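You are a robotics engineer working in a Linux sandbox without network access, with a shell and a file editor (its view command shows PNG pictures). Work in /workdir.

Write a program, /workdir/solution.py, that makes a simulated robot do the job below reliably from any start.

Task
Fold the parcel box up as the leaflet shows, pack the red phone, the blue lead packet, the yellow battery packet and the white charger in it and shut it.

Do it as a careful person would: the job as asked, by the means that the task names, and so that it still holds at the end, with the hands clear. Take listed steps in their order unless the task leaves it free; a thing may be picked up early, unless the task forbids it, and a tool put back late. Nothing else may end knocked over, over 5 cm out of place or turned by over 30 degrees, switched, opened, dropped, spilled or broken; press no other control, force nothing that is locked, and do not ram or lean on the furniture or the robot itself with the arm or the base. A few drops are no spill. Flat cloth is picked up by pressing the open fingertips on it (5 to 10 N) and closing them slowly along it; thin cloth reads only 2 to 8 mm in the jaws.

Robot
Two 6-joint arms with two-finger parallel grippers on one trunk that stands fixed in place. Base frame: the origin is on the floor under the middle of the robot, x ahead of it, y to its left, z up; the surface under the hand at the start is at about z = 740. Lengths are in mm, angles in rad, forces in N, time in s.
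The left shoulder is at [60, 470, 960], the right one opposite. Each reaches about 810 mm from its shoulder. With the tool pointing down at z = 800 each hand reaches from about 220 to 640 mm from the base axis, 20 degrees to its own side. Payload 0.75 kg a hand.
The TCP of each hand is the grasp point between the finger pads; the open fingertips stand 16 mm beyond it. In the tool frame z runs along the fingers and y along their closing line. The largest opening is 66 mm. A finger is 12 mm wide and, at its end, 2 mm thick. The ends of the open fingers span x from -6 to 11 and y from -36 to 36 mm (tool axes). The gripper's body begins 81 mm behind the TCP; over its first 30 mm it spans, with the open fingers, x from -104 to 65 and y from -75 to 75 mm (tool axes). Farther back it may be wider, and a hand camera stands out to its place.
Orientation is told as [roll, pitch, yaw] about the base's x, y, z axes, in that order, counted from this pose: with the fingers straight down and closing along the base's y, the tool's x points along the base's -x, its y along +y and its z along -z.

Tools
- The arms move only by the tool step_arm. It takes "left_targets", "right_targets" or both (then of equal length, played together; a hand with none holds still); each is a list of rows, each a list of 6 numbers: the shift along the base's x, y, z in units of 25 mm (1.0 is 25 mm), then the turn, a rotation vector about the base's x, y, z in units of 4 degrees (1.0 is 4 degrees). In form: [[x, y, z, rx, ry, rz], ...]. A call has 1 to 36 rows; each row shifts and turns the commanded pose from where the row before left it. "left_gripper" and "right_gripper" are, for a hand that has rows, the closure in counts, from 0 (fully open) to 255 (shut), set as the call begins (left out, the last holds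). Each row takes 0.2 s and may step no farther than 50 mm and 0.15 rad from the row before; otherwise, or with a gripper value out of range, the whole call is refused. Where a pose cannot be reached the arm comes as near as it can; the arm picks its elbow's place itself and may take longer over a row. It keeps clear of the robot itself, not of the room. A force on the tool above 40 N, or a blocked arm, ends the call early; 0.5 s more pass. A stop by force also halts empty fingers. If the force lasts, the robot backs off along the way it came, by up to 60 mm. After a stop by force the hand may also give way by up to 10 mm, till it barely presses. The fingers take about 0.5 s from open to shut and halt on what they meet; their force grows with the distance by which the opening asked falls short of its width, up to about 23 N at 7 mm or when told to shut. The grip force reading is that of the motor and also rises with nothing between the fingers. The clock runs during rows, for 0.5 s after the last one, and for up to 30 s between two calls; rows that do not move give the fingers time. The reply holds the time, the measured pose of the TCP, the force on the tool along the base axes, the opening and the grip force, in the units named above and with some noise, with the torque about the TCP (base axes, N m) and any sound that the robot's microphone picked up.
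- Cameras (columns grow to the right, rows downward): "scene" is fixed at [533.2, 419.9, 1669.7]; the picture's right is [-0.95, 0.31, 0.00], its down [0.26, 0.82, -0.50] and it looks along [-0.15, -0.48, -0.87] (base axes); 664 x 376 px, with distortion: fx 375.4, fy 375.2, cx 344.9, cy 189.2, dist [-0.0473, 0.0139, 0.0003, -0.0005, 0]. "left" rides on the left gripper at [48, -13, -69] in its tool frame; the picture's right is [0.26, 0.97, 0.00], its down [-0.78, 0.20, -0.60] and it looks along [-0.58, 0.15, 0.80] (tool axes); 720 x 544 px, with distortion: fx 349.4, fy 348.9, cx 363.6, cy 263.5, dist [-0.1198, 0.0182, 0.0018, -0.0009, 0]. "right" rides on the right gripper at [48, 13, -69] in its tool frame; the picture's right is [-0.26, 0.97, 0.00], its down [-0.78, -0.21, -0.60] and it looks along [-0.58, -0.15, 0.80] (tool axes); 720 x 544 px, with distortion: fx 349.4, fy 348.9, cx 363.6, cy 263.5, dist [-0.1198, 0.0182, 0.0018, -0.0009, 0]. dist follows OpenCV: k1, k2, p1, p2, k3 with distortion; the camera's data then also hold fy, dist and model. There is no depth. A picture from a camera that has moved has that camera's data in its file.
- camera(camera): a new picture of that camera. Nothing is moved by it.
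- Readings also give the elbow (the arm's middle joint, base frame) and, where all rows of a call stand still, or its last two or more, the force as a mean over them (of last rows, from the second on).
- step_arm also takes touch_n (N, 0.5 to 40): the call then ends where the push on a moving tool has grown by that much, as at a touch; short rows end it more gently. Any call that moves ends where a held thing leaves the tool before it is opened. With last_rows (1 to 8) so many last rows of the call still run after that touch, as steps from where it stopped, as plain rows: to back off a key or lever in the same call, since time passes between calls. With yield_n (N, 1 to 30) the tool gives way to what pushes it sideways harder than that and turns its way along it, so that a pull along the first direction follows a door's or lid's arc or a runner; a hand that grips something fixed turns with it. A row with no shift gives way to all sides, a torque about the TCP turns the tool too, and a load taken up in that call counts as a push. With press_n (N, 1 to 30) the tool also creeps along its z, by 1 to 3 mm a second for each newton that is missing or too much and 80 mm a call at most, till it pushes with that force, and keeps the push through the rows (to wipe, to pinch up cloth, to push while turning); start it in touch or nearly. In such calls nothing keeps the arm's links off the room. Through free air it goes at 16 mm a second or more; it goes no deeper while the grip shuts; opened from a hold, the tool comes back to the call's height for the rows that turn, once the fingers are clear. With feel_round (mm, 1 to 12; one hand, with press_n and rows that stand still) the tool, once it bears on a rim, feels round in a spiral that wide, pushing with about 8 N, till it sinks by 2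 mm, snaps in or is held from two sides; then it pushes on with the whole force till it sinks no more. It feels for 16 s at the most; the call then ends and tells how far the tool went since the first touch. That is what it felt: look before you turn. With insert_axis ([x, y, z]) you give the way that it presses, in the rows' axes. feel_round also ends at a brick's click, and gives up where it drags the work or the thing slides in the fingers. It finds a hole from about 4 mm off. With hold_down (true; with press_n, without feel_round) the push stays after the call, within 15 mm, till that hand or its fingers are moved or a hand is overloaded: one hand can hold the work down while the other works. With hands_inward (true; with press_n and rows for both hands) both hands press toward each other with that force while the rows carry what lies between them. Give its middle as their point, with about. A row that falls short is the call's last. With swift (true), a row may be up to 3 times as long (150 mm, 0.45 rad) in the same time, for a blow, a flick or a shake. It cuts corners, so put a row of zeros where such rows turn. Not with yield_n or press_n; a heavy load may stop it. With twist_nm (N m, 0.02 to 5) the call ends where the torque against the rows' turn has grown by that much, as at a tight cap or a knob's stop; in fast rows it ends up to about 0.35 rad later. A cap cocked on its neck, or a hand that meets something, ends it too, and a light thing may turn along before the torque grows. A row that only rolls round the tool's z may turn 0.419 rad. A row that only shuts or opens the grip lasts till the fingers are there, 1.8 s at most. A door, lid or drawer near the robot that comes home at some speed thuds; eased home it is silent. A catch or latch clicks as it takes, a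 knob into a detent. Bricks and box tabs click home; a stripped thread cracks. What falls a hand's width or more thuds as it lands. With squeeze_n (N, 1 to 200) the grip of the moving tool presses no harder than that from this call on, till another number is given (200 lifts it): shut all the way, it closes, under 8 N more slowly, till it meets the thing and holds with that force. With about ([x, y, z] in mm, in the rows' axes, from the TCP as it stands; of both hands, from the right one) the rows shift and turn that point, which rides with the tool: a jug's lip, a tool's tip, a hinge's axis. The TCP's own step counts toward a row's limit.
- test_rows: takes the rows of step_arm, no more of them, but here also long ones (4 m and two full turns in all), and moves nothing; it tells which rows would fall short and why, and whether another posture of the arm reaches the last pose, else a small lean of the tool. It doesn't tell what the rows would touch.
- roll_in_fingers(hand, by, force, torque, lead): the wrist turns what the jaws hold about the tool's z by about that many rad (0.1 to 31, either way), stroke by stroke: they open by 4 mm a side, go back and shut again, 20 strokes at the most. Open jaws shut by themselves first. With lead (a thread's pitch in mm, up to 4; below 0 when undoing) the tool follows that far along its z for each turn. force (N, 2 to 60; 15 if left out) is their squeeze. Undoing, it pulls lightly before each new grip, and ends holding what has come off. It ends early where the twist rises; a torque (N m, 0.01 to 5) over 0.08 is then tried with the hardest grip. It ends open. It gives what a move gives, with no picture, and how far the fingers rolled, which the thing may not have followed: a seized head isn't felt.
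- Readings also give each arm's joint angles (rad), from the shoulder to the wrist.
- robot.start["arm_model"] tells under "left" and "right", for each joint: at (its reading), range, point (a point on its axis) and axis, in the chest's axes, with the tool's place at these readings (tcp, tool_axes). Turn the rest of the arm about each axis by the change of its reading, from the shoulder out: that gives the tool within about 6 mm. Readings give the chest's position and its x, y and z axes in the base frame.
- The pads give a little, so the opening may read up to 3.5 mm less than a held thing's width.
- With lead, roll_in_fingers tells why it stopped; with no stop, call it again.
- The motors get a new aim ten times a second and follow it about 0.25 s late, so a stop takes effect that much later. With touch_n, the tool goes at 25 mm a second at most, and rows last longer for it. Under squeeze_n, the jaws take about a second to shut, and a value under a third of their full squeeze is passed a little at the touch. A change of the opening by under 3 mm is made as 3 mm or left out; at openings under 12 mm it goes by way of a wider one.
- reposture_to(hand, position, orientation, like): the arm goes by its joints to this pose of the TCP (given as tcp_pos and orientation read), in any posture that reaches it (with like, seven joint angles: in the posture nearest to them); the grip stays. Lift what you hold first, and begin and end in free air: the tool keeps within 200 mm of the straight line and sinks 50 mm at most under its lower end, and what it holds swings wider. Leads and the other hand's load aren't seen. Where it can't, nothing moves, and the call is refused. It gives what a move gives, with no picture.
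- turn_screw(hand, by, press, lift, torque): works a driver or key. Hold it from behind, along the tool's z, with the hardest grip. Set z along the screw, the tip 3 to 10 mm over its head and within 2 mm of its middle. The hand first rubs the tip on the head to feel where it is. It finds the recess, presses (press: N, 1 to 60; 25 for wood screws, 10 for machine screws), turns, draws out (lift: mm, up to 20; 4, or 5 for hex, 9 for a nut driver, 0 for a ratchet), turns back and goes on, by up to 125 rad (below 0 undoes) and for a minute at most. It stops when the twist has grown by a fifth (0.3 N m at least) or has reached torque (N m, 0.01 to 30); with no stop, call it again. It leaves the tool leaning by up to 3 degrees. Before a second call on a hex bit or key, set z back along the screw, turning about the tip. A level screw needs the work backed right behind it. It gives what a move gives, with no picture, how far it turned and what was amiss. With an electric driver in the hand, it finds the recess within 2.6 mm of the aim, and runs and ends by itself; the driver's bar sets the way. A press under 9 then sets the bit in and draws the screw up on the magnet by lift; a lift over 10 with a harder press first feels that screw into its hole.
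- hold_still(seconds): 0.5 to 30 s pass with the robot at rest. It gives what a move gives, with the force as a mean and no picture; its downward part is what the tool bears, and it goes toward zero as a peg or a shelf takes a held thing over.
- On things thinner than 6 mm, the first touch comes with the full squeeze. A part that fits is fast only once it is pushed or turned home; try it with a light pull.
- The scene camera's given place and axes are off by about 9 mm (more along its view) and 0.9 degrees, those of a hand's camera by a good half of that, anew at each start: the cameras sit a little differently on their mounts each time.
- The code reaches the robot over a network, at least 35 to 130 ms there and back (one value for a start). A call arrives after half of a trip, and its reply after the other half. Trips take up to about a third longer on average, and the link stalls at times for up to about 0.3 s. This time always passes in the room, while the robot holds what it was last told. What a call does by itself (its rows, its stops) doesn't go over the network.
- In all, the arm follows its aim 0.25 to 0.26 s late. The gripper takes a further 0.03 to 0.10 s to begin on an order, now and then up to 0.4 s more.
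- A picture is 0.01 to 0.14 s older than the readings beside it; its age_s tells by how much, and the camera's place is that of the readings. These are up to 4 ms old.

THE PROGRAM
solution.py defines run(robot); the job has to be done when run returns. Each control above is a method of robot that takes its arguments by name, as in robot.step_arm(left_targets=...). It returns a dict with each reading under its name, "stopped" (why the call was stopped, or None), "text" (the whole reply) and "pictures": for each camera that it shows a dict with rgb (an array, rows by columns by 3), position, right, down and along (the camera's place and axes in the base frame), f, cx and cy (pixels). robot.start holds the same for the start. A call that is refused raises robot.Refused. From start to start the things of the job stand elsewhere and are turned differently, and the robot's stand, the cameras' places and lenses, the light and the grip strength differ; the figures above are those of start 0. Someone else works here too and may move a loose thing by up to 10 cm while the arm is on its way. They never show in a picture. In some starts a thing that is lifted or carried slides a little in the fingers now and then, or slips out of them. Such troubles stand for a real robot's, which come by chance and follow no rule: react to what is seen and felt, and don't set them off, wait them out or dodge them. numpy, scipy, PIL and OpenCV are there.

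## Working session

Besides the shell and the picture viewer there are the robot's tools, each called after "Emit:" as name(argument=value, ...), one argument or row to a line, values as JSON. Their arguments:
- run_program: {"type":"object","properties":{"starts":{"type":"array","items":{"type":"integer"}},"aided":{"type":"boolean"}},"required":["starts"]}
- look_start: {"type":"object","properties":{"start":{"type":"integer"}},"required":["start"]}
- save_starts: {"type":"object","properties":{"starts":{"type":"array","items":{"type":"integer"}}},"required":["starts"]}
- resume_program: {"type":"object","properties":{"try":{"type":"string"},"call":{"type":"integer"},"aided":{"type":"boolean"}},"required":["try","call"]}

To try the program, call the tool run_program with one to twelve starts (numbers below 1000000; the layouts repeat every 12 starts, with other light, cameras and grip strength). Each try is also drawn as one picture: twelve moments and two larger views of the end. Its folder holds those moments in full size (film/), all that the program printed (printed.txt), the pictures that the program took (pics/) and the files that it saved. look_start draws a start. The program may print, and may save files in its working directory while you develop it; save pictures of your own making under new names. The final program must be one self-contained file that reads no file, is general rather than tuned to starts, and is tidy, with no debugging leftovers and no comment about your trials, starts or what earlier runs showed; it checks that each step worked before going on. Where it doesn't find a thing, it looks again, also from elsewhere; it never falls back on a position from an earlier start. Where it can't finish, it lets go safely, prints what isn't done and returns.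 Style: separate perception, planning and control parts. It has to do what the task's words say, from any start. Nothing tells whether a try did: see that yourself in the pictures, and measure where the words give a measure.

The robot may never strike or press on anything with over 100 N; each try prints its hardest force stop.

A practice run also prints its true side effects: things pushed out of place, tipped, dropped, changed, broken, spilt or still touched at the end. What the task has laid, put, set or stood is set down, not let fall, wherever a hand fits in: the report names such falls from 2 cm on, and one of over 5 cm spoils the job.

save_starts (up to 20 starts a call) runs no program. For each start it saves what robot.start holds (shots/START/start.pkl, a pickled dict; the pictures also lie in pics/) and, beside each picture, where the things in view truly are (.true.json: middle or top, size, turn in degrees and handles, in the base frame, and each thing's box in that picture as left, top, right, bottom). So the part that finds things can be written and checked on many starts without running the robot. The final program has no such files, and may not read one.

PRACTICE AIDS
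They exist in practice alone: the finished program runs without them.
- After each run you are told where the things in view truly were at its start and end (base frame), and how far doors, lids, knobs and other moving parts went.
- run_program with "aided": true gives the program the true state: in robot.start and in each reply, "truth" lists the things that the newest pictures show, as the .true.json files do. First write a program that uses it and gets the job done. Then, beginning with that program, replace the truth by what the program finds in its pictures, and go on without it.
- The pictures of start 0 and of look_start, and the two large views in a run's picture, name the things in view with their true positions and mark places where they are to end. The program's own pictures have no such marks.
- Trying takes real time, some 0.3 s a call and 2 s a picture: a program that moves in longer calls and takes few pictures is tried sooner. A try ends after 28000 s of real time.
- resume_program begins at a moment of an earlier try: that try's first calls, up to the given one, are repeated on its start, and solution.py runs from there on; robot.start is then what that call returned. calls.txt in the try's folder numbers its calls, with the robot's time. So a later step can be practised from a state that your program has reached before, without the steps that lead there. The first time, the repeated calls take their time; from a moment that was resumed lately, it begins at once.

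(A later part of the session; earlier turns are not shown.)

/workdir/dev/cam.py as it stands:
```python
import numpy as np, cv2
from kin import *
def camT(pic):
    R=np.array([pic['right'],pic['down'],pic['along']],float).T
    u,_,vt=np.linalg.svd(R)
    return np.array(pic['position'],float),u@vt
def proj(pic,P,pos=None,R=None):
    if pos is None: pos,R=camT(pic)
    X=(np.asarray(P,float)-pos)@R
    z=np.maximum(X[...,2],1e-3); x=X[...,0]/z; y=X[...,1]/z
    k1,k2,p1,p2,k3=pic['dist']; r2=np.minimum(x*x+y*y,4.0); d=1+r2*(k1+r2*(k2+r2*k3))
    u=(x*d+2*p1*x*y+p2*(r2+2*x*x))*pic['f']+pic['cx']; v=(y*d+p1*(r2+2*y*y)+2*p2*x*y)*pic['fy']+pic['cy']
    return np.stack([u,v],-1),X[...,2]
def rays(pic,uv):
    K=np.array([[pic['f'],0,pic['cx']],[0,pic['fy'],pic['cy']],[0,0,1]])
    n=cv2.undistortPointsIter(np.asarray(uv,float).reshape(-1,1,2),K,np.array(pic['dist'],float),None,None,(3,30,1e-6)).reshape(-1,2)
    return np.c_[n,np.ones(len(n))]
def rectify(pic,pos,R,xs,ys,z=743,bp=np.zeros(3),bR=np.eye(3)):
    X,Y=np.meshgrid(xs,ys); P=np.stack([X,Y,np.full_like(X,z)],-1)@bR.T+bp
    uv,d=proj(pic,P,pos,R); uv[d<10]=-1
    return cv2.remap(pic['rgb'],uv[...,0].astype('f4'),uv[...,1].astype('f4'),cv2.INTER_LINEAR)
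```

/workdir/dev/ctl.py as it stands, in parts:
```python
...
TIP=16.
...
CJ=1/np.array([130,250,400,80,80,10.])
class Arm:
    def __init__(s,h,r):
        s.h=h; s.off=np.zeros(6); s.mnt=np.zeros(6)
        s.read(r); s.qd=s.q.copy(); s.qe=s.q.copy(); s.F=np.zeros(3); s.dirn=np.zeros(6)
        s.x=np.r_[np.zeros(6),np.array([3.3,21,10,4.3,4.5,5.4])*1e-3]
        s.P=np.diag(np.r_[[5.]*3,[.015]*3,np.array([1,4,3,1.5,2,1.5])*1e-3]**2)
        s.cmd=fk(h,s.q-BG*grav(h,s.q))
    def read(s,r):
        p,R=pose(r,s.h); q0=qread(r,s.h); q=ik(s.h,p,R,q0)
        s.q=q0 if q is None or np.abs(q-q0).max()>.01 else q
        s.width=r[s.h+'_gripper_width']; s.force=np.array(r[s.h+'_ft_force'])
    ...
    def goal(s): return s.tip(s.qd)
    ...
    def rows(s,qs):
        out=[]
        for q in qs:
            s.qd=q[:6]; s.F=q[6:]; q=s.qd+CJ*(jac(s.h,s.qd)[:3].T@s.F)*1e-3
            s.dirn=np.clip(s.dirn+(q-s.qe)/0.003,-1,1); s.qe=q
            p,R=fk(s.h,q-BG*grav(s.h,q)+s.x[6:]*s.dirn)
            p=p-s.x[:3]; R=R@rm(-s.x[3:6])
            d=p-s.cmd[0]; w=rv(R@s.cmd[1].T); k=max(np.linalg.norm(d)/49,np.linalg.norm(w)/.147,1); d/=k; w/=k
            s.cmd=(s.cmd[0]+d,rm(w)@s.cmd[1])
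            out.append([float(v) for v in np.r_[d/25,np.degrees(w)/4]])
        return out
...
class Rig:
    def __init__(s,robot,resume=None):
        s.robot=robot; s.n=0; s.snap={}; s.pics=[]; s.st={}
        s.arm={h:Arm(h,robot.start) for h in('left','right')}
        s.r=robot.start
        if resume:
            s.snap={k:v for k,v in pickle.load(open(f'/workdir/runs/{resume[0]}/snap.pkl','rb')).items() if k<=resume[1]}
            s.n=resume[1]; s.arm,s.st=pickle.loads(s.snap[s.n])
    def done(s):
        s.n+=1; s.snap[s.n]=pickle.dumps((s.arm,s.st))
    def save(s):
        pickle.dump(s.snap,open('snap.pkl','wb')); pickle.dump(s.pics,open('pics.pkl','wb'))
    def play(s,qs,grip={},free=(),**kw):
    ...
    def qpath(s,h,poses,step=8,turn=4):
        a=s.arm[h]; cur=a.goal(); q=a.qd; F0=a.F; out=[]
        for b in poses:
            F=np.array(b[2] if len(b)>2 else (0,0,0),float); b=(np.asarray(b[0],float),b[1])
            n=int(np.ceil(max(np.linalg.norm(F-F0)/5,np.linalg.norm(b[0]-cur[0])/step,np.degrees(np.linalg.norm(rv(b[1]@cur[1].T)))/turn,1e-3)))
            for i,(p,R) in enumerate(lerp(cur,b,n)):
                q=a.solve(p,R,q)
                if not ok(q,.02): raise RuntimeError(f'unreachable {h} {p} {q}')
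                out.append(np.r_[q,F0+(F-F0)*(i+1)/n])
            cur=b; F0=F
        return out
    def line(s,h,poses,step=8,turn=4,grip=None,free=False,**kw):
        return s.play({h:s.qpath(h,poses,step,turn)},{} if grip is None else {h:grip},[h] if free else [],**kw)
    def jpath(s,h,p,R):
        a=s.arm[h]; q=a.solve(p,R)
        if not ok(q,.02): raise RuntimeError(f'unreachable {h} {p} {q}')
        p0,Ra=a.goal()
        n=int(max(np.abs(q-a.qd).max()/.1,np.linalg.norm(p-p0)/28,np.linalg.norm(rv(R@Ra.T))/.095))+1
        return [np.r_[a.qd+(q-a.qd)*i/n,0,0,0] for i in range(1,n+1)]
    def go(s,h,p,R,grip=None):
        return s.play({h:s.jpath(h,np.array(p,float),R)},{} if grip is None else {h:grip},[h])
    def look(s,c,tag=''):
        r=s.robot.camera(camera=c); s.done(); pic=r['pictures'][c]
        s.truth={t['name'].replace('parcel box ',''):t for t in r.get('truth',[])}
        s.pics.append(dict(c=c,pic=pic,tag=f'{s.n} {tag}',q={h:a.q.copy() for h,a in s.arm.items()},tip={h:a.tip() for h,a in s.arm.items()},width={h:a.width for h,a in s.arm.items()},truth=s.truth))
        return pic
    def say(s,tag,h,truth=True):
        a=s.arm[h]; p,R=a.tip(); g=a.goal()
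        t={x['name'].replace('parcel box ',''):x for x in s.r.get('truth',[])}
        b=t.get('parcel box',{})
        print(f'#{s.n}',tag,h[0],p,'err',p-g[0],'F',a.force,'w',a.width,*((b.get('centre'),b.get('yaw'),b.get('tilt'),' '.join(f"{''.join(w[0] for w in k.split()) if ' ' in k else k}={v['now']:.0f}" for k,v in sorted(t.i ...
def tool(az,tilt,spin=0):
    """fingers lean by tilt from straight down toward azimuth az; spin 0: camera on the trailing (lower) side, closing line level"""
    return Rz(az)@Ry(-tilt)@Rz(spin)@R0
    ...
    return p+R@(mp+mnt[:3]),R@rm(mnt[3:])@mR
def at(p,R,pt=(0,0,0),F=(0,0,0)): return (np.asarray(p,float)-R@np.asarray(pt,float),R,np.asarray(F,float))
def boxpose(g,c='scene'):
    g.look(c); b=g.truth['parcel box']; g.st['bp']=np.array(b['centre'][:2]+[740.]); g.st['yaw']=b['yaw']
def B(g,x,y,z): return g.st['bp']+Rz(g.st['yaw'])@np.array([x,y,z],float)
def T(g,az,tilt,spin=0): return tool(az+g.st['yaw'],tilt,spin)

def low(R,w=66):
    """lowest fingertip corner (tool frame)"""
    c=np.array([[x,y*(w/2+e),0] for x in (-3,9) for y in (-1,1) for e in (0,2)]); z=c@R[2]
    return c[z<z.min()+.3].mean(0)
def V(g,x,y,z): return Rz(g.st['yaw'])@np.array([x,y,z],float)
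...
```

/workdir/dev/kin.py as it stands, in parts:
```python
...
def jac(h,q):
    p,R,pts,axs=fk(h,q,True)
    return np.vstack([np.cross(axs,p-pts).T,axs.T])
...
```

```bash
cd /workdir; cat runs/008_start7/calls.txt | tail -4; cat > solution.py <<'E'
import sys; sys.path.insert(0,'/workdir/dev')
from ctl import *
def run(robot):
    g=Rig(robot,('008_start7',34))
    for a in g.arm.values(): a.qe=a.qd.copy(); a.F=np.zeros(3)
    try:
        boxpose(g,'right')
        R=T(g,90,50,0); pt=(3,0,0)
        P=lambda r,th:at(B(g,0,-81.7-r*np.cos(np.radians(th))-3*np.sin(np.radians(th)),1.3+r*np.sin(np.radians(th))-3*np.cos(np.radians(th))),R,pt)
        g.line('left',[at(B(g,0,-215,70),g.arm['left'].goal()[1],(0,0,0))],grip=255)
        g.go('left',*at(B(g,0,-210,40),R,pt)[:2]); g.line('left',[at(B(g,0,-205,6),R,pt)],free=True)
        for y,z in ((-170,6),(-155,8),(-140,12),(-125,18)):
            g.line('left',[at(B(g,0,y,z),R,pt)],step=5); g.say(f'y{y}','left')
        g.look('right')
        last=40
        for top in (50,70,90,110,130,150):
            g.line('left',[P(45,t) for t in range(30,top+1,10)],step=5); g.say(f'fold{top}','left')
            g.line('left',[P(45,t) for t in range(top,19,-10)],step=8); g.say(f'rel','left')
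        g.look('right')
        g.line('left',[g.arm['left'].goal()]*35); g.say(f'rel','left')
    finally: g.save()
E
```

```text
31 39.1 s camera
32 42.1 s step_arm
33 42.1 s camera
34 47.8 s step_arm
```

Emit:
resume_program(
  try="008_start7",
  call=34,
  aided=true,
)

```text
start 7: the program ran to its end; ended at 106 s after 23 calls; force stops 0; side effects: px box is still touched; picture: runs/012_start7/film.png
truly, at the start (base frame, mm): parcel box middle [374.0, -13.0, 741.0], turned -173.0 degrees; red phone middle [289.0, 369.0, 748.0], turned -99.0 degrees; parcel box inside top [375.0, -14.0, 743.0], turned -173.0 degrees; blue lead packet middle [414.0, 263.0, 750.0], turned 144.0 degrees; yellow battery packet middle [570.0, 366.0, 748.0], turned 21.0 degrees; white charger middle [302.0, 276.0, 752.0], turned 53.0 degrees; parcel box right side middle [246.0, -28.0, 741.0], turned to 0.0 degrees (shut 90.0, open 0.0); parcel box right front ear middle [233.0, 79.0, 741.0], turned to -0.0 degrees (shut 90.0, open 0.0); parcel box front wall middle [361.0, 96.0, 741.0], turned to -0.0 degrees (shut 90.0, open 0.0); parcel box wall top middle [358.0, 127.0, 741.0], turned to -0.0 degrees (shut 90.0, open 0.0); parcel box right back ear middle [259.0, -135.0, 741.0], turned to 0.0 degrees (shut 90.0, open 0.0); parcel box inner wall middle [354.0, 157.0, 741.0], turned to -0.0 degrees (shut 90.0, open 0.0); parcel box back wall middle [387.0, -121.0, 741.0], turned to -0.0 degrees (shut 90.0, open 0.0); parcel box left side middle [503.0, 3.0, 741.0], turned to 0.0 degrees (shut 90.0, open 0.0); parcel box left front ear middle [490.0, 110.0, 741.0], turned to -0.0 degrees (shut 90.0, open 0.0); parcel box right lid wing middle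 [283.0, -242.0, 741.0], turned to 0.0 degrees (shut 90.0, open 0.0)
truly, at the end (base frame, mm): parcel box middle [404.0, -65.0, 741.0], turned 180.0 degrees; red phone middle [289.0, 369.0, 748.0], turned -99.0 degrees; parcel box inside top [404.0, -67.0, 743.0], turned 180.0 degrees; blue lead packet middle [416.0, 262.0, 750.0], turned 147.0 degrees; yellow battery packet middle [570.0, 366.0, 748.0], turned 21.0 degrees; white charger middle [302.0, 276.0, 752.0], turned 53.0 degrees; parcel box front wall middle [404.0, 25.0, 768.0], turned to 72.9 degrees (shut 90.0, open 0.0); parcel box wall top middle [404.0, 34.0, 798.0], turned to 2.4 degrees (shut 90.0, open 0.0); parcel box back wall middle [403.0, -174.0, 741.0], turned to 0.1 degrees (shut 90.0, open 0.0); parcel box inner wall middle [404.0, 27.0, 827.0], turned to 30.6 degrees (shut 90.0, open 0.0); parcel box right front ear middle [275.0, 43.0, 742.0], turned to 0.2 degrees (shut 90.0, open 0.0); parcel box right side middle [275.0, -65.0, 742.0], turned to 0.1 degrees (shut 90.0, open 0.0); parcel box left side middle [533.0, -65.0, 742.0], turned to 0.0 degrees (shut 90.0, open 0.0); parcel box left back ear middle [532.0, -173.0, 742.0], turned to 0.4 degrees (shut 90.0, open 0.0); parcel box left front ear middle [533.0, 42.0, 742.0], turned to 0.2 degrees (shut 90.0, open 0.0); parcel box lid middle [403.0, -278.0, 742.0], turned to -0.1 degrees (shut 90.0, open 0.0)
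truly, parts that move: parcel box right side turns from 90 (shut) to 0 (open) degrees: 0 at the start, 0 to 0.3 on the way, 0.1 at the end; parcel box right front ear turns from 90 (shut) to 0 (open) degrees: -0 at the start, -0 to 0.3 on the way, 0.2 at the end; parcel box front wall turns from 90 (shut) to 0 (open) degrees: -0 at the start, -0.1 to 141.7 on the way, 72.9 at the end; parcel box wall top turns from 90 (shut) to 0 (open) degrees: -0 at the start, -0 to 15.3 on the way, 2.4 at the end; parcel box right back ear turns from 90 (shut) to 0 (open) degrees: 0 at the start, 0 to 0 on the way, 0 at the end; parcel box inner wall turns from 90 (shut) to 0 (open) degrees: -0 at the start, -0 to 62.9 on the way, 30.6 at the end; parcel box back wall turns from 90 (shut) to 0 (open) degrees: -0 at the start, -0 to 0.1 on the way, 0.1 at the end; parcel box left side turns from 90 (shut) to 0 (open) degrees: 0 at the start, 0 to 0.5 on the way, 0 at the end
#39 y-170 l [386.7 108.3 748.9] err [0.4 0.6 0.6] F [-5.1  4.   4.7] w 0.0 [398.0, -60.0, 741.0] -176.0 0 fw=3 iw=40 wt=5
#40 y-155 l [387.8  94.5 750. ] err [ 0.5  1.8 -0.3] F [-4.3  5.5  3.9] w 0.0 [398.0, -60.0, 741.0] -176.0 0 fw=6 iw=47 wt=7
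#41 y-140 l [391.6  87.1 749.9] err [ 3.2  9.4 -4.4] F [-7.3 16.5  3. ] w 0.0 [399.0, -61.0, 741.0] -177.0 0 fw=12 iw=45 wt=8
#42 y-125 l [401.2  81.  754. ] err [11.8 18.2 -6.3] F [-6.8 23.7  7.2] w 0.0 [402.0, -65.0, 741.0] -179.0 0 fw=17 iw=43 wt=8
#44 fold50 l [399.1  57.  777.7] err [8.8 6.3 1.5] F [ 3.3  6.2 -4.2] w 0.0 [403.0, -66.0, 741.0] -180.0 0 fw=51 iw=31 wt=4
#45 rel l [397.   70.5 760.9] err [7.6 7.7 4.7] F [ 0.1 12.8 10.3] w 0.0 [403.0, -65.0, 741.0] -180.0 0 fw=32 iw=31 wt=2
#46 fold70 l [393.6  40.9 785.4] err [2.5 3.2 0.5] F [-0.9  5.2 -3.9] w 0.0 [403.0, -65.0, 741.0] -180.0 0 fw=71 iw=31 wt=2
#47 rel l [387.8  63.2 757. ] err [-1.6  0.4  0.8] F [ 1.5 -0.5  3.9] w 0.0 [403.0, -65.0, 741.0] -180.0 0 fw=37 iw=31 wt=2
#48 fold90 l [394.1  25.4 787.9] err [ 1.9  2.8 -0.7] F [-4.9  8.2  3.4] w 0.0 [403.0, -65.0, 741.0] -180.0 0 fw=90 iw=31 wt=2
#49 rel l [386.8  62.7 756.7] err [-2.6 -0.1  0.6] F [ 0.8 -1.2  2.6] w 0.0 [403.0, -65.0, 741.0] -180.0 0 fw=42 iw=31 wt=2
#50 fold110 l [395.2   9.3 787.8] err [1.9 2.3 0.9] F [-4.5  6.9  3.8] w 0.0 [403.0, -65.0, 741.0] -180.0 0 fw=108 iw=31 wt=2
#51 rel l [386.4  62.1 756.8] err [-3.1 -0.7  0.6] F [ 1.2 -1.2  2.8] w 0.0 [403.0, -65.0, 741.0] -180.0 0 fw=53 iw=31 wt=2
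#52 fold130 l [396.3  -4.9 781.2] err [2.  2.1 1.2] F [-4.6  7.5  4.8] w 0.0 [403.0, -65.0, 741.0] -180.0 0 fw=126 iw=31 wt=2
#53 rel l [387.   63.3 756.3] err [-2.4  0.5  0.1] F [-0.8 -0.3  2.3] w 0.0 [403.0, -65.0, 741.0] -180.0 0 fw=63 iw=31 wt=2
#54 fold150 l [397.1 -14.9 773.4] err [2.  2.9 4.7] F [-13.2  21.4  13.9] w 0.0 [403.0, -65.0, 741.0] -180.0 0 fw=142 iw=31 wt=2
#55 rel l [387.9  63.6 756.1] err [-1.5  0.8 -0.1] F [ 0.4 -2.   2. ] w 0.0 [404.0, -65.0, 741.0] 180.0 0 fw=73 iw=31 wt=2
#57 rel l [386.6  64.7 754. ] err [-2.8  1.9 -2.2] F [ 0.1 -0.6  3.1] w 0.0 [404.0, -65.0, 741.0] 180.0 0 fw=73 iw=31 wt=2
```

```bash
cd /workdir
cat > solution.py <<'E'
import sys; sys.path.insert(0,'/workdir/dev')
from ctl import *
def run(robot):
    g=Rig(robot,('012_start7',51))
    try:
        boxpose(g,'right')
        R=T(g,90,50,0); pt=(3,0,0)
        P=lambda r,th:at(B(g,0,-81.7-r*np.cos(np.radians(th))-3*np.sin(np.radians(th)),1.3+r*np.sin(np.radians(th))-3*np.cos(np.radians(th))),R,pt)
        for top,n in ((110,0),(110,0),(110,0),(110,30),(110,140),(110,0)):
            g.line('left',[P(45,t) for t in range(30,top+1,10)]+[P(45,top)]*n,step=8); g.say(f'fold{top} {n}','left')
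            g.line('left',[P(45,t) for t in range(top,19,-10)],step=8); g.say(f'rel','left')
        g.line('left',[g.arm['left'].goal()]*70); g.say(f'rel','left')
        g.look('right'); g.look('scene')
    finally: g.save()
E
```

```text
(no output)
```

Emit:
resume_program(
  try="012_start7",
  call=51,
  aided=true,
)

```text
start 7: the program ran to its end; ended at 164 s after 22 calls; force stops 0; side effects: px box is still touched; picture: runs/013_start7/film.png
truly, at the start (base frame, mm): parcel box middle [374.0, -13.0, 741.0], turned -173.0 degrees; red phone middle [289.0, 369.0, 748.0], turned -99.0 degrees; parcel box inside top [375.0, -14.0, 743.0], turned -173.0 degrees; blue lead packet middle [414.0, 263.0, 750.0], turned 144.0 degrees; yellow battery packet middle [570.0, 366.0, 748.0], turned 21.0 degrees; white charger middle [302.0, 276.0, 752.0], turned 53.0 degrees; parcel box right side middle [246.0, -28.0, 741.0], turned to 0.0 degrees (shut 90.0, open 0.0); parcel box right front ear middle [233.0, 79.0, 741.0], turned to -0.0 degrees (shut 90.0, open 0.0); parcel box front wall middle [361.0, 96.0, 741.0], turned to -0.0 degrees (shut 90.0, open 0.0); parcel box wall top middle [358.0, 127.0, 741.0], turned to -0.0 degrees (shut 90.0, open 0.0); parcel box right back ear middle [259.0, -135.0, 741.0], turned to 0.0 degrees (shut 90.0, open 0.0); parcel box inner wall middle [354.0, 157.0, 741.0], turned to -0.0 degrees (shut 90.0, open 0.0); parcel box back wall middle [387.0, -121.0, 741.0], turned to -0.0 degrees (shut 90.0, open 0.0); parcel box left side middle [503.0, 3.0, 741.0], turned to 0.0 degrees (shut 90.0, open 0.0); parcel box left front ear middle [490.0, 110.0, 741.0], turned to -0.0 degrees (shut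 90.0, open 0.0); parcel box right lid wing middle [283.0, -242.0, 741.0], turned to 0.0 degrees (shut 90.0, open 0.0)
truly, at the end (base frame, mm): parcel box middle [403.0, -63.0, 741.0], turned -180.0 degrees; red phone middle [289.0, 369.0, 748.0], turned -99.0 degrees; parcel box inside top [403.0, -65.0, 743.0], turned -180.0 degrees; blue lead packet middle [416.0, 262.0, 750.0], turned 147.0 degrees; yellow battery packet middle [570.0, 366.0, 748.0], turned 21.0 degrees; white charger middle [302.0, 276.0, 752.0], turned 53.0 degrees; parcel box front wall middle [402.0, 28.0, 767.0], turned to 68.2 degrees (shut 90.0, open 0.0); parcel box wall top middle [402.0, 40.0, 796.0], turned to 2.3 degrees (shut 90.0, open 0.0); parcel box back wall middle [403.0, -173.0, 741.0], turned to 0.1 degrees (shut 90.0, open 0.0); parcel box inner wall middle [402.0, 36.0, 826.0], turned to 30.4 degrees (shut 90.0, open 0.0); parcel box right front ear middle [273.0, 43.0, 742.0], turned to 0.2 degrees (shut 90.0, open 0.0); parcel box left front ear middle [531.0, 45.0, 742.0], turned to 0.2 degrees (shut 90.0, open 0.0); parcel box right side middle [274.0, -64.0, 742.0], turned to 0.3 degrees (shut 90.0, open 0.0); parcel box left side middle [532.0, -63.0, 742.0], turned to 0.4 degrees (shut 90.0, open 0.0); parcel box left back ear middle [532.0, -170.0, 742.0], turned to 0.4 degrees (shut 90.0, open 0.0); parcel box lid middle [404.0, -277.0, 742.0], turned to -0.1 degrees (shut 90.0, open 0.0)
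truly, parts that move: parcel box right side turns from 90 (shut) to 0 (open) degrees: 0 at the start, 0 to 0.3 on the way, 0.3 at the end; parcel box right front ear turns from 90 (shut) to 0 (open) degrees: -0 at the start, -0 to 0.2 on the way, 0.2 at the end; parcel box front wall turns from 90 (shut) to 0 (open) degrees: -0 at the start, -0 to 116.9 on the way, 68.2 at the end; parcel box wall top turns from 90 (shut) to 0 (open) degrees: -0 at the start, -0 to 8.2 on the way, 2.3 at the end; parcel box right back ear turns from 90 (shut) to 0 (open) degrees: 0 at the start, 0 to 0 on the way, 0 at the end; parcel box inner wall turns from 90 (shut) to 0 (open) degrees: -0 at the start, -0 to 46.7 on the way, 30.4 at the end; parcel box back wall turns from 90 (shut) to 0 (open) degrees: -0 at the start, -0 to 0.1 on the way, 0.1 at the end; parcel box left side turns from 90 (shut) to 0 (open) degrees: 0 at the start, 0 to 0.5 on the way, 0.4 at the end
#53 fold110 0 l [405.1   4.9 787.9] err [2.1 2.7 0.9] F [-5.5  8.1  3. ] w 0.0 [403.0, -65.0, 741.0] -180.0 0 fw=113 iw=31 wt=2
#54 rel l [399.5  57.4 757.2] err [-3.5 -0.7  1. ] F [ 0.7 -0.2  1.8] w 0.0 [403.0, -65.0, 741.0] -180.0 0 fw=57 iw=31 wt=2
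#55 fold110 0 l [404.8   3.9 788.4] err [1.8 1.7 1.5] F [-4.   6.9  4.6] w 0.0 [403.0, -65.0, 741.0] -180.0 0 fw=114 iw=31 wt=2
#56 rel l [400.1  58.7 756.8] err [-2.9  0.6  0.6] F [ 0.6 -0.7  1.7] w 0.0 [403.0, -65.0, 741.0] -180.0 0 fw=60 iw=31 wt=2
#57 fold110 0 l [404.6   3.9 788.1] err [1.6 1.7 1.2] F [-5.4  7.7  3.5] w 0.0 [403.0, -64.0, 741.0] -180.0 0 fw=114 iw=31 wt=2
#58 rel l [399.3  58.2 756.9] err [-3.7  0.1  0.7] F [0.9 0.1 3.3] w 0.0 [403.0, -64.0, 741.0] -180.0 0 fw=62 iw=31 wt=2
#60 fold110 30 l [404.6   3.  788.4] err [1.6 0.8 1.5] F [-3.9  4.7  3.8] w 0.0 [403.0, -64.0, 741.0] -180.0 0 fw=115 iw=31 wt=2
#61 rel l [401.2  58.6 756.8] err [-1.8  0.5  0.7] F [ 0.9 -1.5  2.1] w 0.0 [403.0, -64.0, 741.0] -180.0 0 fw=66 iw=31 wt=2
#66 fold110 140 l [404.3   2.  786.9] err [ 1.3 -0.2  0. ] F [-1.   2.2  2.5] w 0.0 [403.0, -64.0, 741.0] -180.0 0 fw=117 iw=30 wt=2
#67 rel l [400.1  59.  756.7] err [-2.9  0.9  0.5] F [ 0.5 -1.   3.5] w 0.0 [403.0, -64.0, 741.0] -180.0 0 fw=68 iw=30 wt=2
#68 fold110 0 l [404.6   4.1 787.7] err [1.6 1.9 0.8] F [-4.8  6.8  4.4] w 0.0 [403.0, -64.0, 741.0] -180.0 0 fw=115 iw=30 wt=2
#69 rel l [400.6  58.9 756.6] err [-2.4  0.8  0.4] F [ 0.8 -1.3  2.8] w 0.0 [403.0, -64.0, 741.0] -180.0 0 fw=68 iw=30 wt=2
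#71 rel l [399.   61.  753.4] err [-4.   2.9 -2.8] F [-1.3 -0.4  1.5] w 0.0 [403.0, -63.0, 741.0] -180.0 0 fw=68 iw=30 wt=2
```

```bash
cd /workdir
cat >> dev/ctl.py <<'E'
def setF(g,h,F):
    p,R=g.arm[h].goal(); return g.qpath(h,[(p,R,F)])
E
cat > solution.py <<'E'
import sys; sys.path.insert(0,'/workdir/dev')
from ctl import *
def run(robot):
    g=Rig(robot,('011_start7',12))
    try:
        boxpose(g,'right')
        for sx in (1,):
            R=Rz(g.st['yaw'])@Ry(10*sx)@tool(-90,0); pt=np.array([3,34*np.sign(low(R)[1]),0])
            P=lambda r,th,dz=0:B(g,sx*(101.5+r*np.cos(np.radians(th))),5,1.3+r*np.sin(np.radians(th))+dz)
            U=lambda f,th,t=0:V(g,-sx*(f*np.cos(np.radians(th))+t*np.sin(np.radians(th))),0,-f*np.sin(np.radians(th))+t*np.cos(np.radians(th)))
            g.go('right',*at(P(64,0,40),R,pt)[:2]); g.line('right',[at(P(64,0,8),R,pt)],free=True)
            g.line('right',[at(P(64,0,-1.3),R,pt),at(P(64,0,-1.3),R,pt,(0,0,-10))],step=3); g.say('table','right')
            g.play({'right':g.qpath('right',[at(P(55,0,-1.3),R,pt,U(6,0,-10)),at(P(55,0,-1.3),R,pt,U(18,0,-8))],3),'left':setF(g,'left',V(g,0,0,-24))*3+setF(g,'left',V(g,10*sx,0,-24))[-1:]}); g.say('edge','right'); g.say('','left',0)
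            for th in (5,10,15,20,30,45):
                g.line('right',[at(P(55,th),R,pt,U(18,th,min(th/4,3)))],step=4); g.say(f'arc{th}','right')
            g.look('right')
            g.play({'right':g.qpath('right',[at(P(55,50),R,pt,U(5,50)),at(P(70,50),R,pt),at(P(75,30),R,pt),at(P(72,0,4),R,pt)]),'left':setF(g,'left',V(g,0,0,-15))}); g.look('right'); g.say(f'rel','right')
    finally: g.save()
E
```

```text
(no output)
```

Emit:
resume_program(
  try="011_start7",
  call=12,
  aided=true,
)

```text
start 7: the program ran to its end; ended at 43 s after 14 calls; force stops 0; side effects: none; picture: runs/014_start7/film.png
truly, at the start (base frame, mm): parcel box middle [374.0, -13.0, 741.0], turned -173.0 degrees; red phone middle [289.0, 369.0, 748.0], turned -99.0 degrees; parcel box inside top [375.0, -14.0, 743.0], turned -173.0 degrees; blue lead packet middle [414.0, 263.0, 750.0], turned 144.0 degrees; yellow battery packet middle [570.0, 366.0, 748.0], turned 21.0 degrees; white charger middle [302.0, 276.0, 752.0], turned 53.0 degrees; parcel box right side middle [246.0, -28.0, 741.0], turned to 0.0 degrees (shut 90.0, open 0.0); parcel box right front ear middle [233.0, 79.0, 741.0], turned to -0.0 degrees (shut 90.0, open 0.0); parcel box front wall middle [361.0, 96.0, 741.0], turned to -0.0 degrees (shut 90.0, open 0.0); parcel box wall top middle [358.0, 127.0, 741.0], turned to -0.0 degrees (shut 90.0, open 0.0); parcel box right back ear middle [259.0, -135.0, 741.0], turned to 0.0 degrees (shut 90.0, open 0.0); parcel box inner wall middle [354.0, 157.0, 741.0], turned to -0.0 degrees (shut 90.0, open 0.0); parcel box back wall middle [387.0, -121.0, 741.0], turned to -0.0 degrees (shut 90.0, open 0.0); parcel box left side middle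 [503.0, 3.0, 741.0], turned to 0.0 degrees (shut 90.0, open 0.0); parcel box left front ear middle [490.0, 110.0, 741.0], turned to -0.0 degrees (shut 90.0, open 0.0); parcel box right lid wing middle [283.0, -242.0, 741.0], turned to 0.0 degrees (shut 90.0, open 0.0)
truly, at the end (base frame, mm): parcel box middle [420.0, -53.0, 741.0], turned -174.0 degrees; red phone middle [289.0, 369.0, 748.0], turned -99.0 degrees; parcel box inside top [420.0, -55.0, 743.0], turned -174.0 degrees; blue lead packet middle [414.0, 263.0, 750.0], turned 144.0 degrees; yellow battery packet middle [570.0, 366.0, 748.0], turned 21.0 degrees; white charger middle [302.0, 276.0, 752.0], turned 53.0 degrees; parcel box right side middle [293.0, -67.0, 750.0], turned to 16.9 degrees (shut 90.0, open 0.0); parcel box left side middle [549.0, -40.0, 742.0], turned to 0.2 degrees (shut 90.0, open 0.0); parcel box right back ear middle [304.0, -174.0, 750.0], turned to 0.3 degrees (shut 90.0, open 0.0); parcel box right front ear middle [282.0, 40.0, 750.0], turned to 0.0 degrees (shut 90.0, open 0.0); parcel box back wall middle [432.0, -162.0, 741.0], turned to 0.0 degrees (shut 90.0, open 0.0); parcel box front wall middle [409.0, 55.0, 742.0], turned to 0.1 degrees (shut 90.0, open 0.0); parcel box left back ear middle [560.0, -147.0, 742.0], turned to 0.1 degrees (shut 90.0, open 0.0); parcel box left front ear middle [537.0, 67.0, 742.0], turned to 0.1 degrees (shut 90.0, open 0.0); parcel box wall top middle [406.0, 86.0, 742.0], turned to -0.0 degrees (shut 90.0, open 0.0); parcel box inner wall middle [402.0, 116.0, 742.0], turned to -0.0 degrees (shut 90.0, open 0.0)
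truly, parts that move: parcel box right side turns from 90 (shut) to 0 (open) degrees: 0 at the start, 0 to 42.8 on the way, 16.9 at the end; parcel box right front ear turns from 90 (shut) to 0 (open) degrees: -0 at the start, -0 to -0 on the way, 0 at the end; parcel box front wall turns from 90 (shut) to 0 (open) degrees: -0 at the start, -0 to 0.1 on the way, 0.1 at the end; parcel box wall top turns from 90 (shut) to 0 (open) degrees: -0 at the start, -0 to -0 on the way, -0 at the end; parcel box right back ear turns from 90 (shut) to 0 (open) degrees: 0 at the start, 0 to 0.3 on the way, 0.3 at the end; parcel box inner wall turns from 90 (shut) to 0 (open) degrees: -0 at the start, -0 to -0 on the way, -0 at the end; parcel box back wall turns from 90 (shut) to 0 (open) degrees: -0 at the start, -0 to 0.1 on the way, 0 at the end; parcel box left side turns from 90 (shut) to 0 (open) degrees: 0 at the start, 0 to 0.2 on the way, 0.2 at the end
#16 table r [282.9 -71.1 743.3] err [-1.8 -2.6 -2.6] F [ 3.1  3.5 18.6] w 65.5 [416.0, -55.0, 741.0] -175.0 0 
#17 edge r [301.4 -71.8 744.1] err [ 7.7 -4.1 -1.8] F [-16.4  -5.8  -2.3] w 66.0 [421.0, -52.0, 741.0] -174.0 0 
#17  l [465.8 -52.9 748. ] err [ 2.2  5.9 -0.4] F [18.6  0.1 23.7] w 66.0
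#18 arc5 r [301.6 -72.  749.6] err [ 7.8 -4.3 -2.4] F [-16.7  -3.8  -5.6] w 66.0 [421.0, -52.0, 741.0] -174.0 0 rs=6
#19 arc10 r [301.7 -71.6 753.7] err [ 7.3 -4.  -3.1] F [-14.3  -1.3  -5.8] w 66.0 [421.0, -52.0, 741.0] -174.0 0 rs=11
#20 arc15 r [302.8 -71.5 757.5] err [ 7.3 -4.  -4. ] F [-14.7  -1.2  -5.9] w 66.0 [421.0, -52.0, 741.0] -174.0 0 rs=15
#21 arc20 r [304.2 -71.5 762.4] err [ 7.3 -4.1 -3.6] F [-14.9  -3.   -4.3] w 66.0 [421.0, -52.0, 741.0] -174.0 0 rs=20
#22 arc30 r [308.  -71.4 771.8] err [ 7.  -4.3 -2.9] F [-12.6  -2.9  -2.3] w 66.0 [421.0, -52.0, 741.0] -174.0 0 rs=31
#23 arc45 r [314.8 -70.5 781. ] err [ 5.1 -4.2 -5.1] F [-10.8  -0.9  -1.1] w 66.0 [421.0, -52.0, 741.0] -174.0 0 rs=43
#26 rel r [276.2 -70.8 749.2] err [-0.5 -1.6 -2. ] F [2.1 2.8 2.6] w 66.0 [420.0, -53.0, 741.0] -174.0 0 rs=17
```

```bash
cd /workdir
python3 - <<'E'
s=open('/workdir/dev/ctl.py').read()
s=s.replace("s.F=np.zeros(3); s.dirn","s.F=np.zeros(6); s.dirn")
s=s.replace("q=s.qd+CJ*(jac(s.h,s.qd)[:3].T@s.F)*1e-3","q=s.qd+CJ*(jac(s.h,s.qd).T@s.F)*1e-3")
s=s.replace("F=np.array(b[2] if len(b)>2 else (0,0,0),float);","F=np.zeros(6) if len(b)<3 else np.r_[b[2],0,0,0][:6];")
s=s.replace("np.linalg.norm(F-F0)/5","np.linalg.norm((F-F0)[:3])/5")
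s=s.replace("*i/n,0,0,0] for i","*i/n,np.zeros(6)] for i")
s=s.replace("return (np.asarray(p,float)-R@np.asarray(pt,float),R,np.asarray(F,float))","return (np.asarray(p,float)-R@np.asarray(pt,float),R,np.r_[F,np.cross(R@(np.asarray(pt,float)+[0,0,TIP]),F)])")
s=s.replace("s.n=resume[1]; s.arm,s.st=pickle.loads(s.snap[s.n])","s.n=resume[1]; s.arm,s.st=pickle.loads(s.snap[s.n])\n            for a in s.arm.values(): a.F=np.r_[a.F,0,0,0][:6]")
s=s.replace("a.width,*","a.width,'g',s.r[h+'_grasp_force'],*")
open('/workdir/dev/ctl.py','w').write(s)
E
cat > solution.py <<'E'
import sys; sys.path.insert(0,'/workdir/dev')
from ctl import *
def run(robot):
    g=Rig(robot,('009_start7',8)); h='right'
    try:
        sx=1
        Rr=lambda ro:Rz(g.st['yaw'])@Ry(-ro*sx)@tool(-90,0)
        sg=-np.sign((Rr(0)[:,1])@V(g,sx,0,0))
        PB=lambda ro,w,F,dz=0,d=6:at(B(g,sx*(101.5-d),20,2.6+dz),Rr(ro),(3,sg*(w/2+1),0),(0,0,-F))
        g.go(h,*PB(-2,66,0,40)[:2],grip=0); g.line(h,[PB(-2,66,0,8)],free=True)
        g.line(h,[PB(-2,66,0),PB(-2,66,22)],step=3); g.say('press',h); g.look(h)
        g.line(h,[PB(-2,66,22)]*5,grip=255,squeeze_n=10); g.say('shut',h); g.look(h)
        for ro in (3,8,13,18,25,35,45,55):
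            g.line(h,[PB(ro,62,22)],turn=2.5); g.say(f'roll{ro}',h)
        g.look(h)
        g.line(h,[PB(55,62,12)]*3,grip=0); g.say('open',h)
        g.line(h,[PB(0,66,12)]); g.say('back',h); g.look(h)
    finally: g.save()
E
```

```text
(no output)
```

Emit:
resume_program(
  try="009_start7",
  call=8,
  aided=true,
)

```text
start 7: the program crashed; ended at 43 s after 13 calls; force stops 0; side effects: none; picture: runs/015_start7/film.png
truly, at the start (base frame, mm): parcel box middle [374.0, -13.0, 741.0], turned -173.0 degrees; red phone middle [289.0, 369.0, 748.0], turned -99.0 degrees; parcel box inside top [375.0, -14.0, 743.0], turned -173.0 degrees; blue lead packet middle [414.0, 263.0, 750.0], turned 144.0 degrees; yellow battery packet middle [570.0, 366.0, 748.0], turned 21.0 degrees; white charger middle [302.0, 276.0, 752.0], turned 53.0 degrees; parcel box right side middle [246.0, -28.0, 741.0], turned to 0.0 degrees (shut 90.0, open 0.0); parcel box right front ear middle [233.0, 79.0, 741.0], turned to -0.0 degrees (shut 90.0, open 0.0); parcel box front wall middle [361.0, 96.0, 741.0], turned to -0.0 degrees (shut 90.0, open 0.0); parcel box wall top middle [358.0, 127.0, 741.0], turned to -0.0 degrees (shut 90.0, open 0.0); parcel box right back ear middle [259.0, -135.0, 741.0], turned to 0.0 degrees (shut 90.0, open 0.0); parcel box inner wall middle [354.0, 157.0, 741.0], turned to -0.0 degrees (shut 90.0, open 0.0); parcel box back wall middle [387.0, -121.0, 741.0], turned to -0.0 degrees (shut 90.0, open 0.0); parcel box left side middle [503.0, 3.0, 741.0], turned to 0.0 degrees (shut 90.0, open 0.0); parcel box left front ear middle [490.0, 110.0, 741.0], turned to -0.0 degrees (shut 90.0, open 0.0); parcel box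 right lid wing middle [283.0, -242.0, 741.0], turned to 0.0 degrees (shut 90.0, open 0.0)
truly, at the end (base frame, mm): parcel box middle [386.0, -52.0, 742.0], turned -173.0 degrees; red phone middle [289.0, 369.0, 748.0], turned -99.0 degrees; parcel box inside top [387.0, -54.0, 743.0], turned -173.0 degrees; blue lead packet middle [414.0, 263.0, 750.0], turned 144.0 degrees; yellow battery packet middle [570.0, 366.0, 748.0], turned 21.0 degrees; white charger middle [302.0, 276.0, 752.0], turned 53.0 degrees; parcel box right side middle [258.0, -68.0, 743.0], turned to 2.8 degrees (shut 90.0, open 0.0); parcel box right back ear middle [271.0, -175.0, 743.0], turned to 0.1 degrees (shut 90.0, open 0.0); parcel box left side middle [515.0, -36.0, 742.0], turned to 0.1 degrees (shut 90.0, open 0.0); parcel box front wall middle [373.0, 56.0, 742.0], turned to 0.0 degrees (shut 90.0, open 0.0); parcel box right front ear middle [245.0, 39.0, 743.0], turned to -0.0 degrees (shut 90.0, open 0.0); parcel box wall top middle [369.0, 87.0, 742.0], turned to -0.0 degrees (shut 90.0, open 0.0); parcel box back wall middle [400.0, -161.0, 742.0], turned to -0.0 degrees (shut 90.0, open 0.0); parcel box inner wall middle [366.0, 117.0, 742.0], turned to -0.0 degrees (shut 90.0, open 0.0); parcel box left back ear middle [528.0, -143.0, 742.0], turned to 0.1 degrees (shut 90.0, open 0.0); parcel box right lid wing middle [295.0, -282.0, 742.0], turned to 0.0 degrees (shut 90.0, open 0.0)
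truly, parts that move: parcel box right side turns from 90 (shut) to 0 (open) degrees: 0 at the start, 0 to 15.6 on the way, 2.8 at the end; parcel box right front ear turns from 90 (shut) to 0 (open) degrees: -0 at the start, -0 to -0 on the way, -0 at the end; parcel box front wall turns from 90 (shut) to 0 (open) degrees: -0 at the start, -0 to 0.3 on the way, 0 at the end; parcel box wall top turns from 90 (shut) to 0 (open) degrees: -0 at the start, -0 to -0 on the way, -0 at the end; parcel box right back ear turns from 90 (shut) to 0 (open) degrees: 0 at the start, 0 to 0.1 on the way, 0.1 at the end; parcel box inner wall turns from 90 (shut) to 0 (open) degrees: -0 at the start, -0 to -0 on the way, -0 at the end; parcel box back wall turns from 90 (shut) to 0 (open) degrees: -0 at the start, -0 to 0.1 on the way, -0 at the end; parcel box left side turns from 90 (shut) to 0 (open) degrees: 0 at the start, 0 to 0.1 on the way, 0.1 at the end
#11 press r [288.1 -87.  740.2] err [-1.4 -2.8 -1.2] F [ 4.2  1.2 25.8] w 66.0 g 0.0 [417.0, -56.0, 741.0] -175.0 0 
#13 shut r [291.4 -87.2 740.3] err [ 1.9 -2.9 -1.1] F [ 3.3 -2.7 25.8] w 54.9 g 7.8 [415.0, -56.0, 741.0] -175.0 0 
#15 roll3 r [291.7 -87.  742.5] err [ 0.2 -3.  -1.8] F [-3.8 -7.5 24.7] w 54.7 g 8.4 [415.0, -56.0, 741.0] -175.0 0 rs=6
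#16 roll8 r [291.9 -86.6 745.2] err [ 0.1 -2.6 -1.8] F [-4.1 -7.7 23. ] w 54.5 g 8.3 [415.0, -56.0, 741.0] -175.0 0 rs=11
#17 roll13 r [292.3 -86.3 747.7] err [-0.  -2.3 -2.1] F [-5.8 -9.6 23.3] w 54.3 g 8.6 [415.0, -56.0, 741.0] -175.0 0 rs=16
#18 roll18 r [294.  -86.3 748.7] err [ 1.  -2.4 -3.8] F [-1.9 -5.2 19.8] w 44.7 g 0.0 [412.0, -55.0, 741.0] -175.0 0 rs=3
#19 roll25 r [291.5 -85.4 747.6] err [-2.9 -1.6 -8.5] F [-7.3 -8.3 16.7] w 26.7 g 0.2 [400.0, -53.0, 741.0] -174.0 0 rs=3
#20 roll35 r [282.5 -83.8 744.6] err [-14.7  -0.3 -16.3] F [-18.9 -12.3  11.2] w 0.0 g 5.6 [386.0, -52.0, 742.0] -173.0 0 rs=3
#21 roll45 r [280.6 -77.3 752.4] err [-20.2   6.  -12.8] F [-27.3 -15.1  16. ] w 0.0 g 5.4 [386.0, -52.0, 742.0] -173.0 0 rs=3
Traceback (most recent call last):
  File "solution.py", line 14, in run
    g.line(h,[PB(ro,62,22)],turn=2.5); g.say(f'roll{ro}',h)
    ~~~~~~^^^^^^^^^^^^^^^^^^^^^^^^^^^
  File "/workdir/dev/ctl.py", line 90, in line
    return s.play({h:s.qpath(h,poses,step,turn)},{} if grip is None else {h:grip},[h] if free else [],**kw)
                     ~~~~~~~^^^^^^^^^^^^^^^^^^^
  File "/workdir/dev/ctl.py", line 85, in qpath
    if not ok(q,.02): raise RuntimeError(f'unreachable {h} {p} {q}')
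                      ^^^^^^^^^^^^^^^^^^^^^^^^^^^^^^^^^^^^^^^^^^^^^^
RuntimeError: unreachable right [305.1 -82.9 768.8] [ 0.8  1.2  0.7  0.5  2.  -0.8]
```

```bash
cd /workdir; cat > solution.py <<'E'
import sys; sys.path.insert(0,'/workdir/dev')
from ctl import *
def run(robot):
    g=Rig(robot,('009_start7',8)); h='right'
    try:
        sx=1
        Rr=lambda ro:Rz(g.st['yaw'])@Ry(-ro*sx)@tool(-90,0)
        sg=-np.sign((Rr(0)[:,1])@V(g,sx,0,0))
        PB=lambda ro,w,F,dz=0,d=9:at(B(g,sx*(101.5-d),40,2.6+dz),Rr(ro),(3,sg*(w/2+1),0),(0,0,-F))
        g.go(h,*PB(-2,66,0,40)[:2],grip=0); g.line(h,[PB(-2,66,0,8)],free=True)
        g.line(h,[PB(-2,66,0),PB(-2,66,22)],step=3); g.say('press',h)
        g.line(h,[PB(-2,62,22)]*5,grip=60,squeeze_n=16); g.say('shut',h)
        for ro in (8,18,30,45):
            g.line(h,[PB(ro,58,22)],turn=2.5); g.say(f'roll{ro}',h)
        g.look(h)
        g.line(h,[PB(45,62,18)]*3,grip=0); g.say('open',h)
        g.line(h,[PB(0,66,18)]); g.say('back',h)
        for it in range(2):
            g.line(h,[PB(0,55,18)]*5,grip=130,squeeze_n=6); g.say('shut',h)
            for ro in (15,30,45):
                g.line(h,[PB(ro,g.arm[h].width,18)],turn=4); g.say(f'roll{ro}',h)
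            g.look(h)
            g.line(h,[PB(45,66,18)]*3,grip=0); g.line(h,[PB(0,66,18)]); g.say('back',h)
    finally: g.save()
E
```

```text
(no output)
```

Emit:
resume_program(
  try="009_start7",
  call=8,
  aided=true,
)

```text
start 7: the program ran to its end; ended at 61 s after 25 calls; force stops 1, the hardest at 49 N; side effects: px box is still touched; picture: runs/016_start7/film.png
truly, at the start (base frame, mm): parcel box middle [374.0, -13.0, 741.0], turned -173.0 degrees; red phone middle [289.0, 369.0, 748.0], turned -99.0 degrees; parcel box inside top [375.0, -14.0, 743.0], turned -173.0 degrees; blue lead packet middle [414.0, 263.0, 750.0], turned 144.0 degrees; yellow battery packet middle [570.0, 366.0, 748.0], turned 21.0 degrees; white charger middle [302.0, 276.0, 752.0], turned 53.0 degrees; parcel box right side middle [246.0, -28.0, 741.0], turned to 0.0 degrees (shut 90.0, open 0.0); parcel box right front ear middle [233.0, 79.0, 741.0], turned to -0.0 degrees (shut 90.0, open 0.0); parcel box front wall middle [361.0, 96.0, 741.0], turned to -0.0 degrees (shut 90.0, open 0.0); parcel box wall top middle [358.0, 127.0, 741.0], turned to -0.0 degrees (shut 90.0, open 0.0); parcel box right back ear middle [259.0, -135.0, 741.0], turned to 0.0 degrees (shut 90.0, open 0.0); parcel box inner wall middle [354.0, 157.0, 741.0], turned to -0.0 degrees (shut 90.0, open 0.0); parcel box back wall middle [387.0, -121.0, 741.0], turned to -0.0 degrees (shut 90.0, open 0.0); parcel box left side middle [503.0, 3.0, 741.0], turned to 0.0 degrees (shut 90.0, open 0.0); parcel box left front ear middle [490.0, 110.0, 741.0], turned to -0.0 degrees (shut 90.0, open 0.0); parcel box right lid wing middle [283.0, -242.0, 741.0], turned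 to 0.0 degrees (shut 90.0, open 0.0)
truly, at the end (base frame, mm): parcel box middle [402.0, -45.0, 741.0], turned -174.0 degrees; red phone middle [289.0, 369.0, 748.0], turned -99.0 degrees; parcel box inside top [402.0, -47.0, 743.0], turned -174.0 degrees; blue lead packet middle [414.0, 263.0, 750.0], turned 144.0 degrees; yellow battery packet middle [570.0, 366.0, 748.0], turned 21.0 degrees; white charger middle [302.0, 276.0, 752.0], turned 53.0 degrees; parcel box right side middle [277.0, -60.0, 755.0], turned to 29.6 degrees (shut 90.0, open 0.0); parcel box right back ear middle [289.0, -166.0, 756.0], turned to 1.1 degrees (shut 90.0, open 0.0); parcel box front wall middle [389.0, 63.0, 742.0], turned to 0.1 degrees (shut 90.0, open 0.0); parcel box left side middle [530.0, -31.0, 742.0], turned to 0.2 degrees (shut 90.0, open 0.0); parcel box left front ear middle [518.0, 76.0, 742.0], turned to 0.1 degrees (shut 90.0, open 0.0); parcel box wall top middle [386.0, 94.0, 742.0], turned to -0.1 degrees (shut 90.0, open 0.0); parcel box back wall middle [414.0, -154.0, 741.0], turned to 0.0 degrees (shut 90.0, open 0.0); parcel box right front ear middle [265.0, 47.0, 755.0], turned to -0.1 degrees (shut 90.0, open 0.0); parcel box inner wall middle [382.0, 124.0, 742.0], turned to -0.1 degrees (shut 90.0, open 0.0); parcel box right lid wing middle [308.0, -274.0, 742.0], turned to 0.3 degrees (shut 90.0, open 0.0)
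truly, parts that move: parcel box right side turns from 90 (shut) to 0 (open) degrees: 0 at the start, 0 to 63.9 on the way, 29.6 at the end; parcel box right front ear turns from 90 (shut) to 0 (open) degrees: -0 at the start, -0.1 to -0 on the way, -0.1 at the end; parcel box front wall turns from 90 (shut) to 0 (open) degrees: -0 at the start, -0 to 0.4 on the way, 0.1 at the end; parcel box wall top turns from 90 (shut) to 0 (open) degrees: -0 at the start, -0.2 to -0 on the way, -0.1 at the end; parcel box right back ear turns from 90 (shut) to 0 (open) degrees: 0 at the start, 0 to 1.1 on the way, 1.1 at the end; parcel box inner wall turns from 90 (shut) to 0 (open) degrees: -0 at the start, -0.1 to -0 on the way, -0.1 at the end; parcel box back wall turns from 90 (shut) to 0 (open) degrees: -0 at the start, -0 to 0.2 on the way, 0 at the end; parcel box left side turns from 90 (shut) to 0 (open) degrees: 0 at the start, 0 to 0.2 on the way, 0.2 at the end
re from after the stop) (hand on the other arm); the commanded pose is now the measured one ['stops so far: 1, the hardest at 49 N', 'stopped in row 2 (right hand): the force on the tool passed its limit at 49 N (the readings are from after the stop) (hand on the other arm); the commanded pose is now the measured one']
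#18 open r [289.8 -96.4 765.5] err [-15.7   6.5   0.3] F [-0.2  0.   6.5] w 64.6 g 0.1 [408.0, -47.0, 741.0] -175.0 0 rs=6
  #19 None ['stops so far: 1, the hardest at 49 N']
#19 back r [277.9 -99.3 742.2] err [-16.3   4.6  -0.4] F [5.6 7.5 2.2] w 56.9 g 0.6 [403.0, -47.0, 741.0] -174.0 0 rs=6
  #20 None ['stops so far: 1, the hardest at 49 N']
#20 shut r [278.6 -99.2 742.3] err [-21.1   4.3  -0.3] F [ -9.1 -10.3  17.4] w 52.8 g 4.5 [401.0, -47.0, 741.0] -174.0 0 rs=6
  #21 None ['stops so far: 1, the hardest at 49 N']
#21 roll15 r [281.2 -97.4 749.5] err [-20.6   5.8  -0.2] F [ -8.8 -11.6  15. ] w 52.8 g 4.9 [402.0, -46.0, 741.0] -174.0 0 rs=21
  #22 None ['stops so far: 1, the hardest at 49 N']
#22 roll30 r [284.9 -96.2 756.2] err [-19.5   6.8  -0.1] F [-9.7 -9.7 14.4] w 52.8 g 4.9 [403.0, -45.0, 741.0] -174.0 0 rs=35
  #23 None ['stops so far: 1, the hardest at 49 N']
#23 roll45 r [291.4 -94.4 762. ] err [-17.4   8.2   0. ] F [-14.  -11.4  16.7] w 52.4 g 3.6 [404.0, -43.0, 741.0] -174.0 0 rs=50
  #25 None ['stops so far: 1, the hardest at 49 N']
  #26 None ['stops so far: 1, the hardest at 49 N']
#26 back r [277.  -97.5 742.5] err [-17.2   6.4  -0.1] F [5.5 8.1 1.8] w 66.0 g 0.1 [405.0, -44.0, 741.0] -174.0 0 rs=19
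  #27 None ['stops so far: 1, the hardest at 49 N']
#27 shut r [281.1 -97.6 742. ] err [-18.5   5.8  -0.6] F [-4.3 -4.5 13.1] w 51.5 g 7.7 [401.0, -45.0, 741.0] -174.0 0 rs=19
  #28 None ['stops so far: 1, the hardest at 49 N']
#28 roll15 r [282.4 -97.2 749.1] err [-19.9   6.   -0.5] F [-7.5 -9.3 13. ] w 51.4 g 7.0 [401.0, -45.0, 741.0] -174.0 0 rs=34
  #29 None ['stops so far: 1, the hardest at 49 N']
#29 roll30 r [285.5 -96.2 755.5] err [-19.5   6.7  -0.5] F [ -9.8 -10.3  14.7] w 50.7 g 5.4 [401.0, -44.0, 741.0] -174.0 0 rs=49
  #30 None ['stops so far: 1, the hardest at 49 N']
#30 roll45 r [291.5 -94.8 761.1] err [-18.1   7.7  -0.1] F [-13.1 -12.7  15.2] w 49.9 g 5.8 [402.0, -44.0, 741.0] -174.0 0 rs=64
  #32 None ['stops so far: 1, the hardest at 49 N']
  #33 None ['stops so far: 1, the hardest at 49 N']
#33 back r [276.4 -98.7 742.2] err [-17.8   5.2  -0.4] F [5.5 8.1 2.2] w 66.0 g 0.1 [402.0, -45.0, 741.0] -174.0 0 rs=30
```

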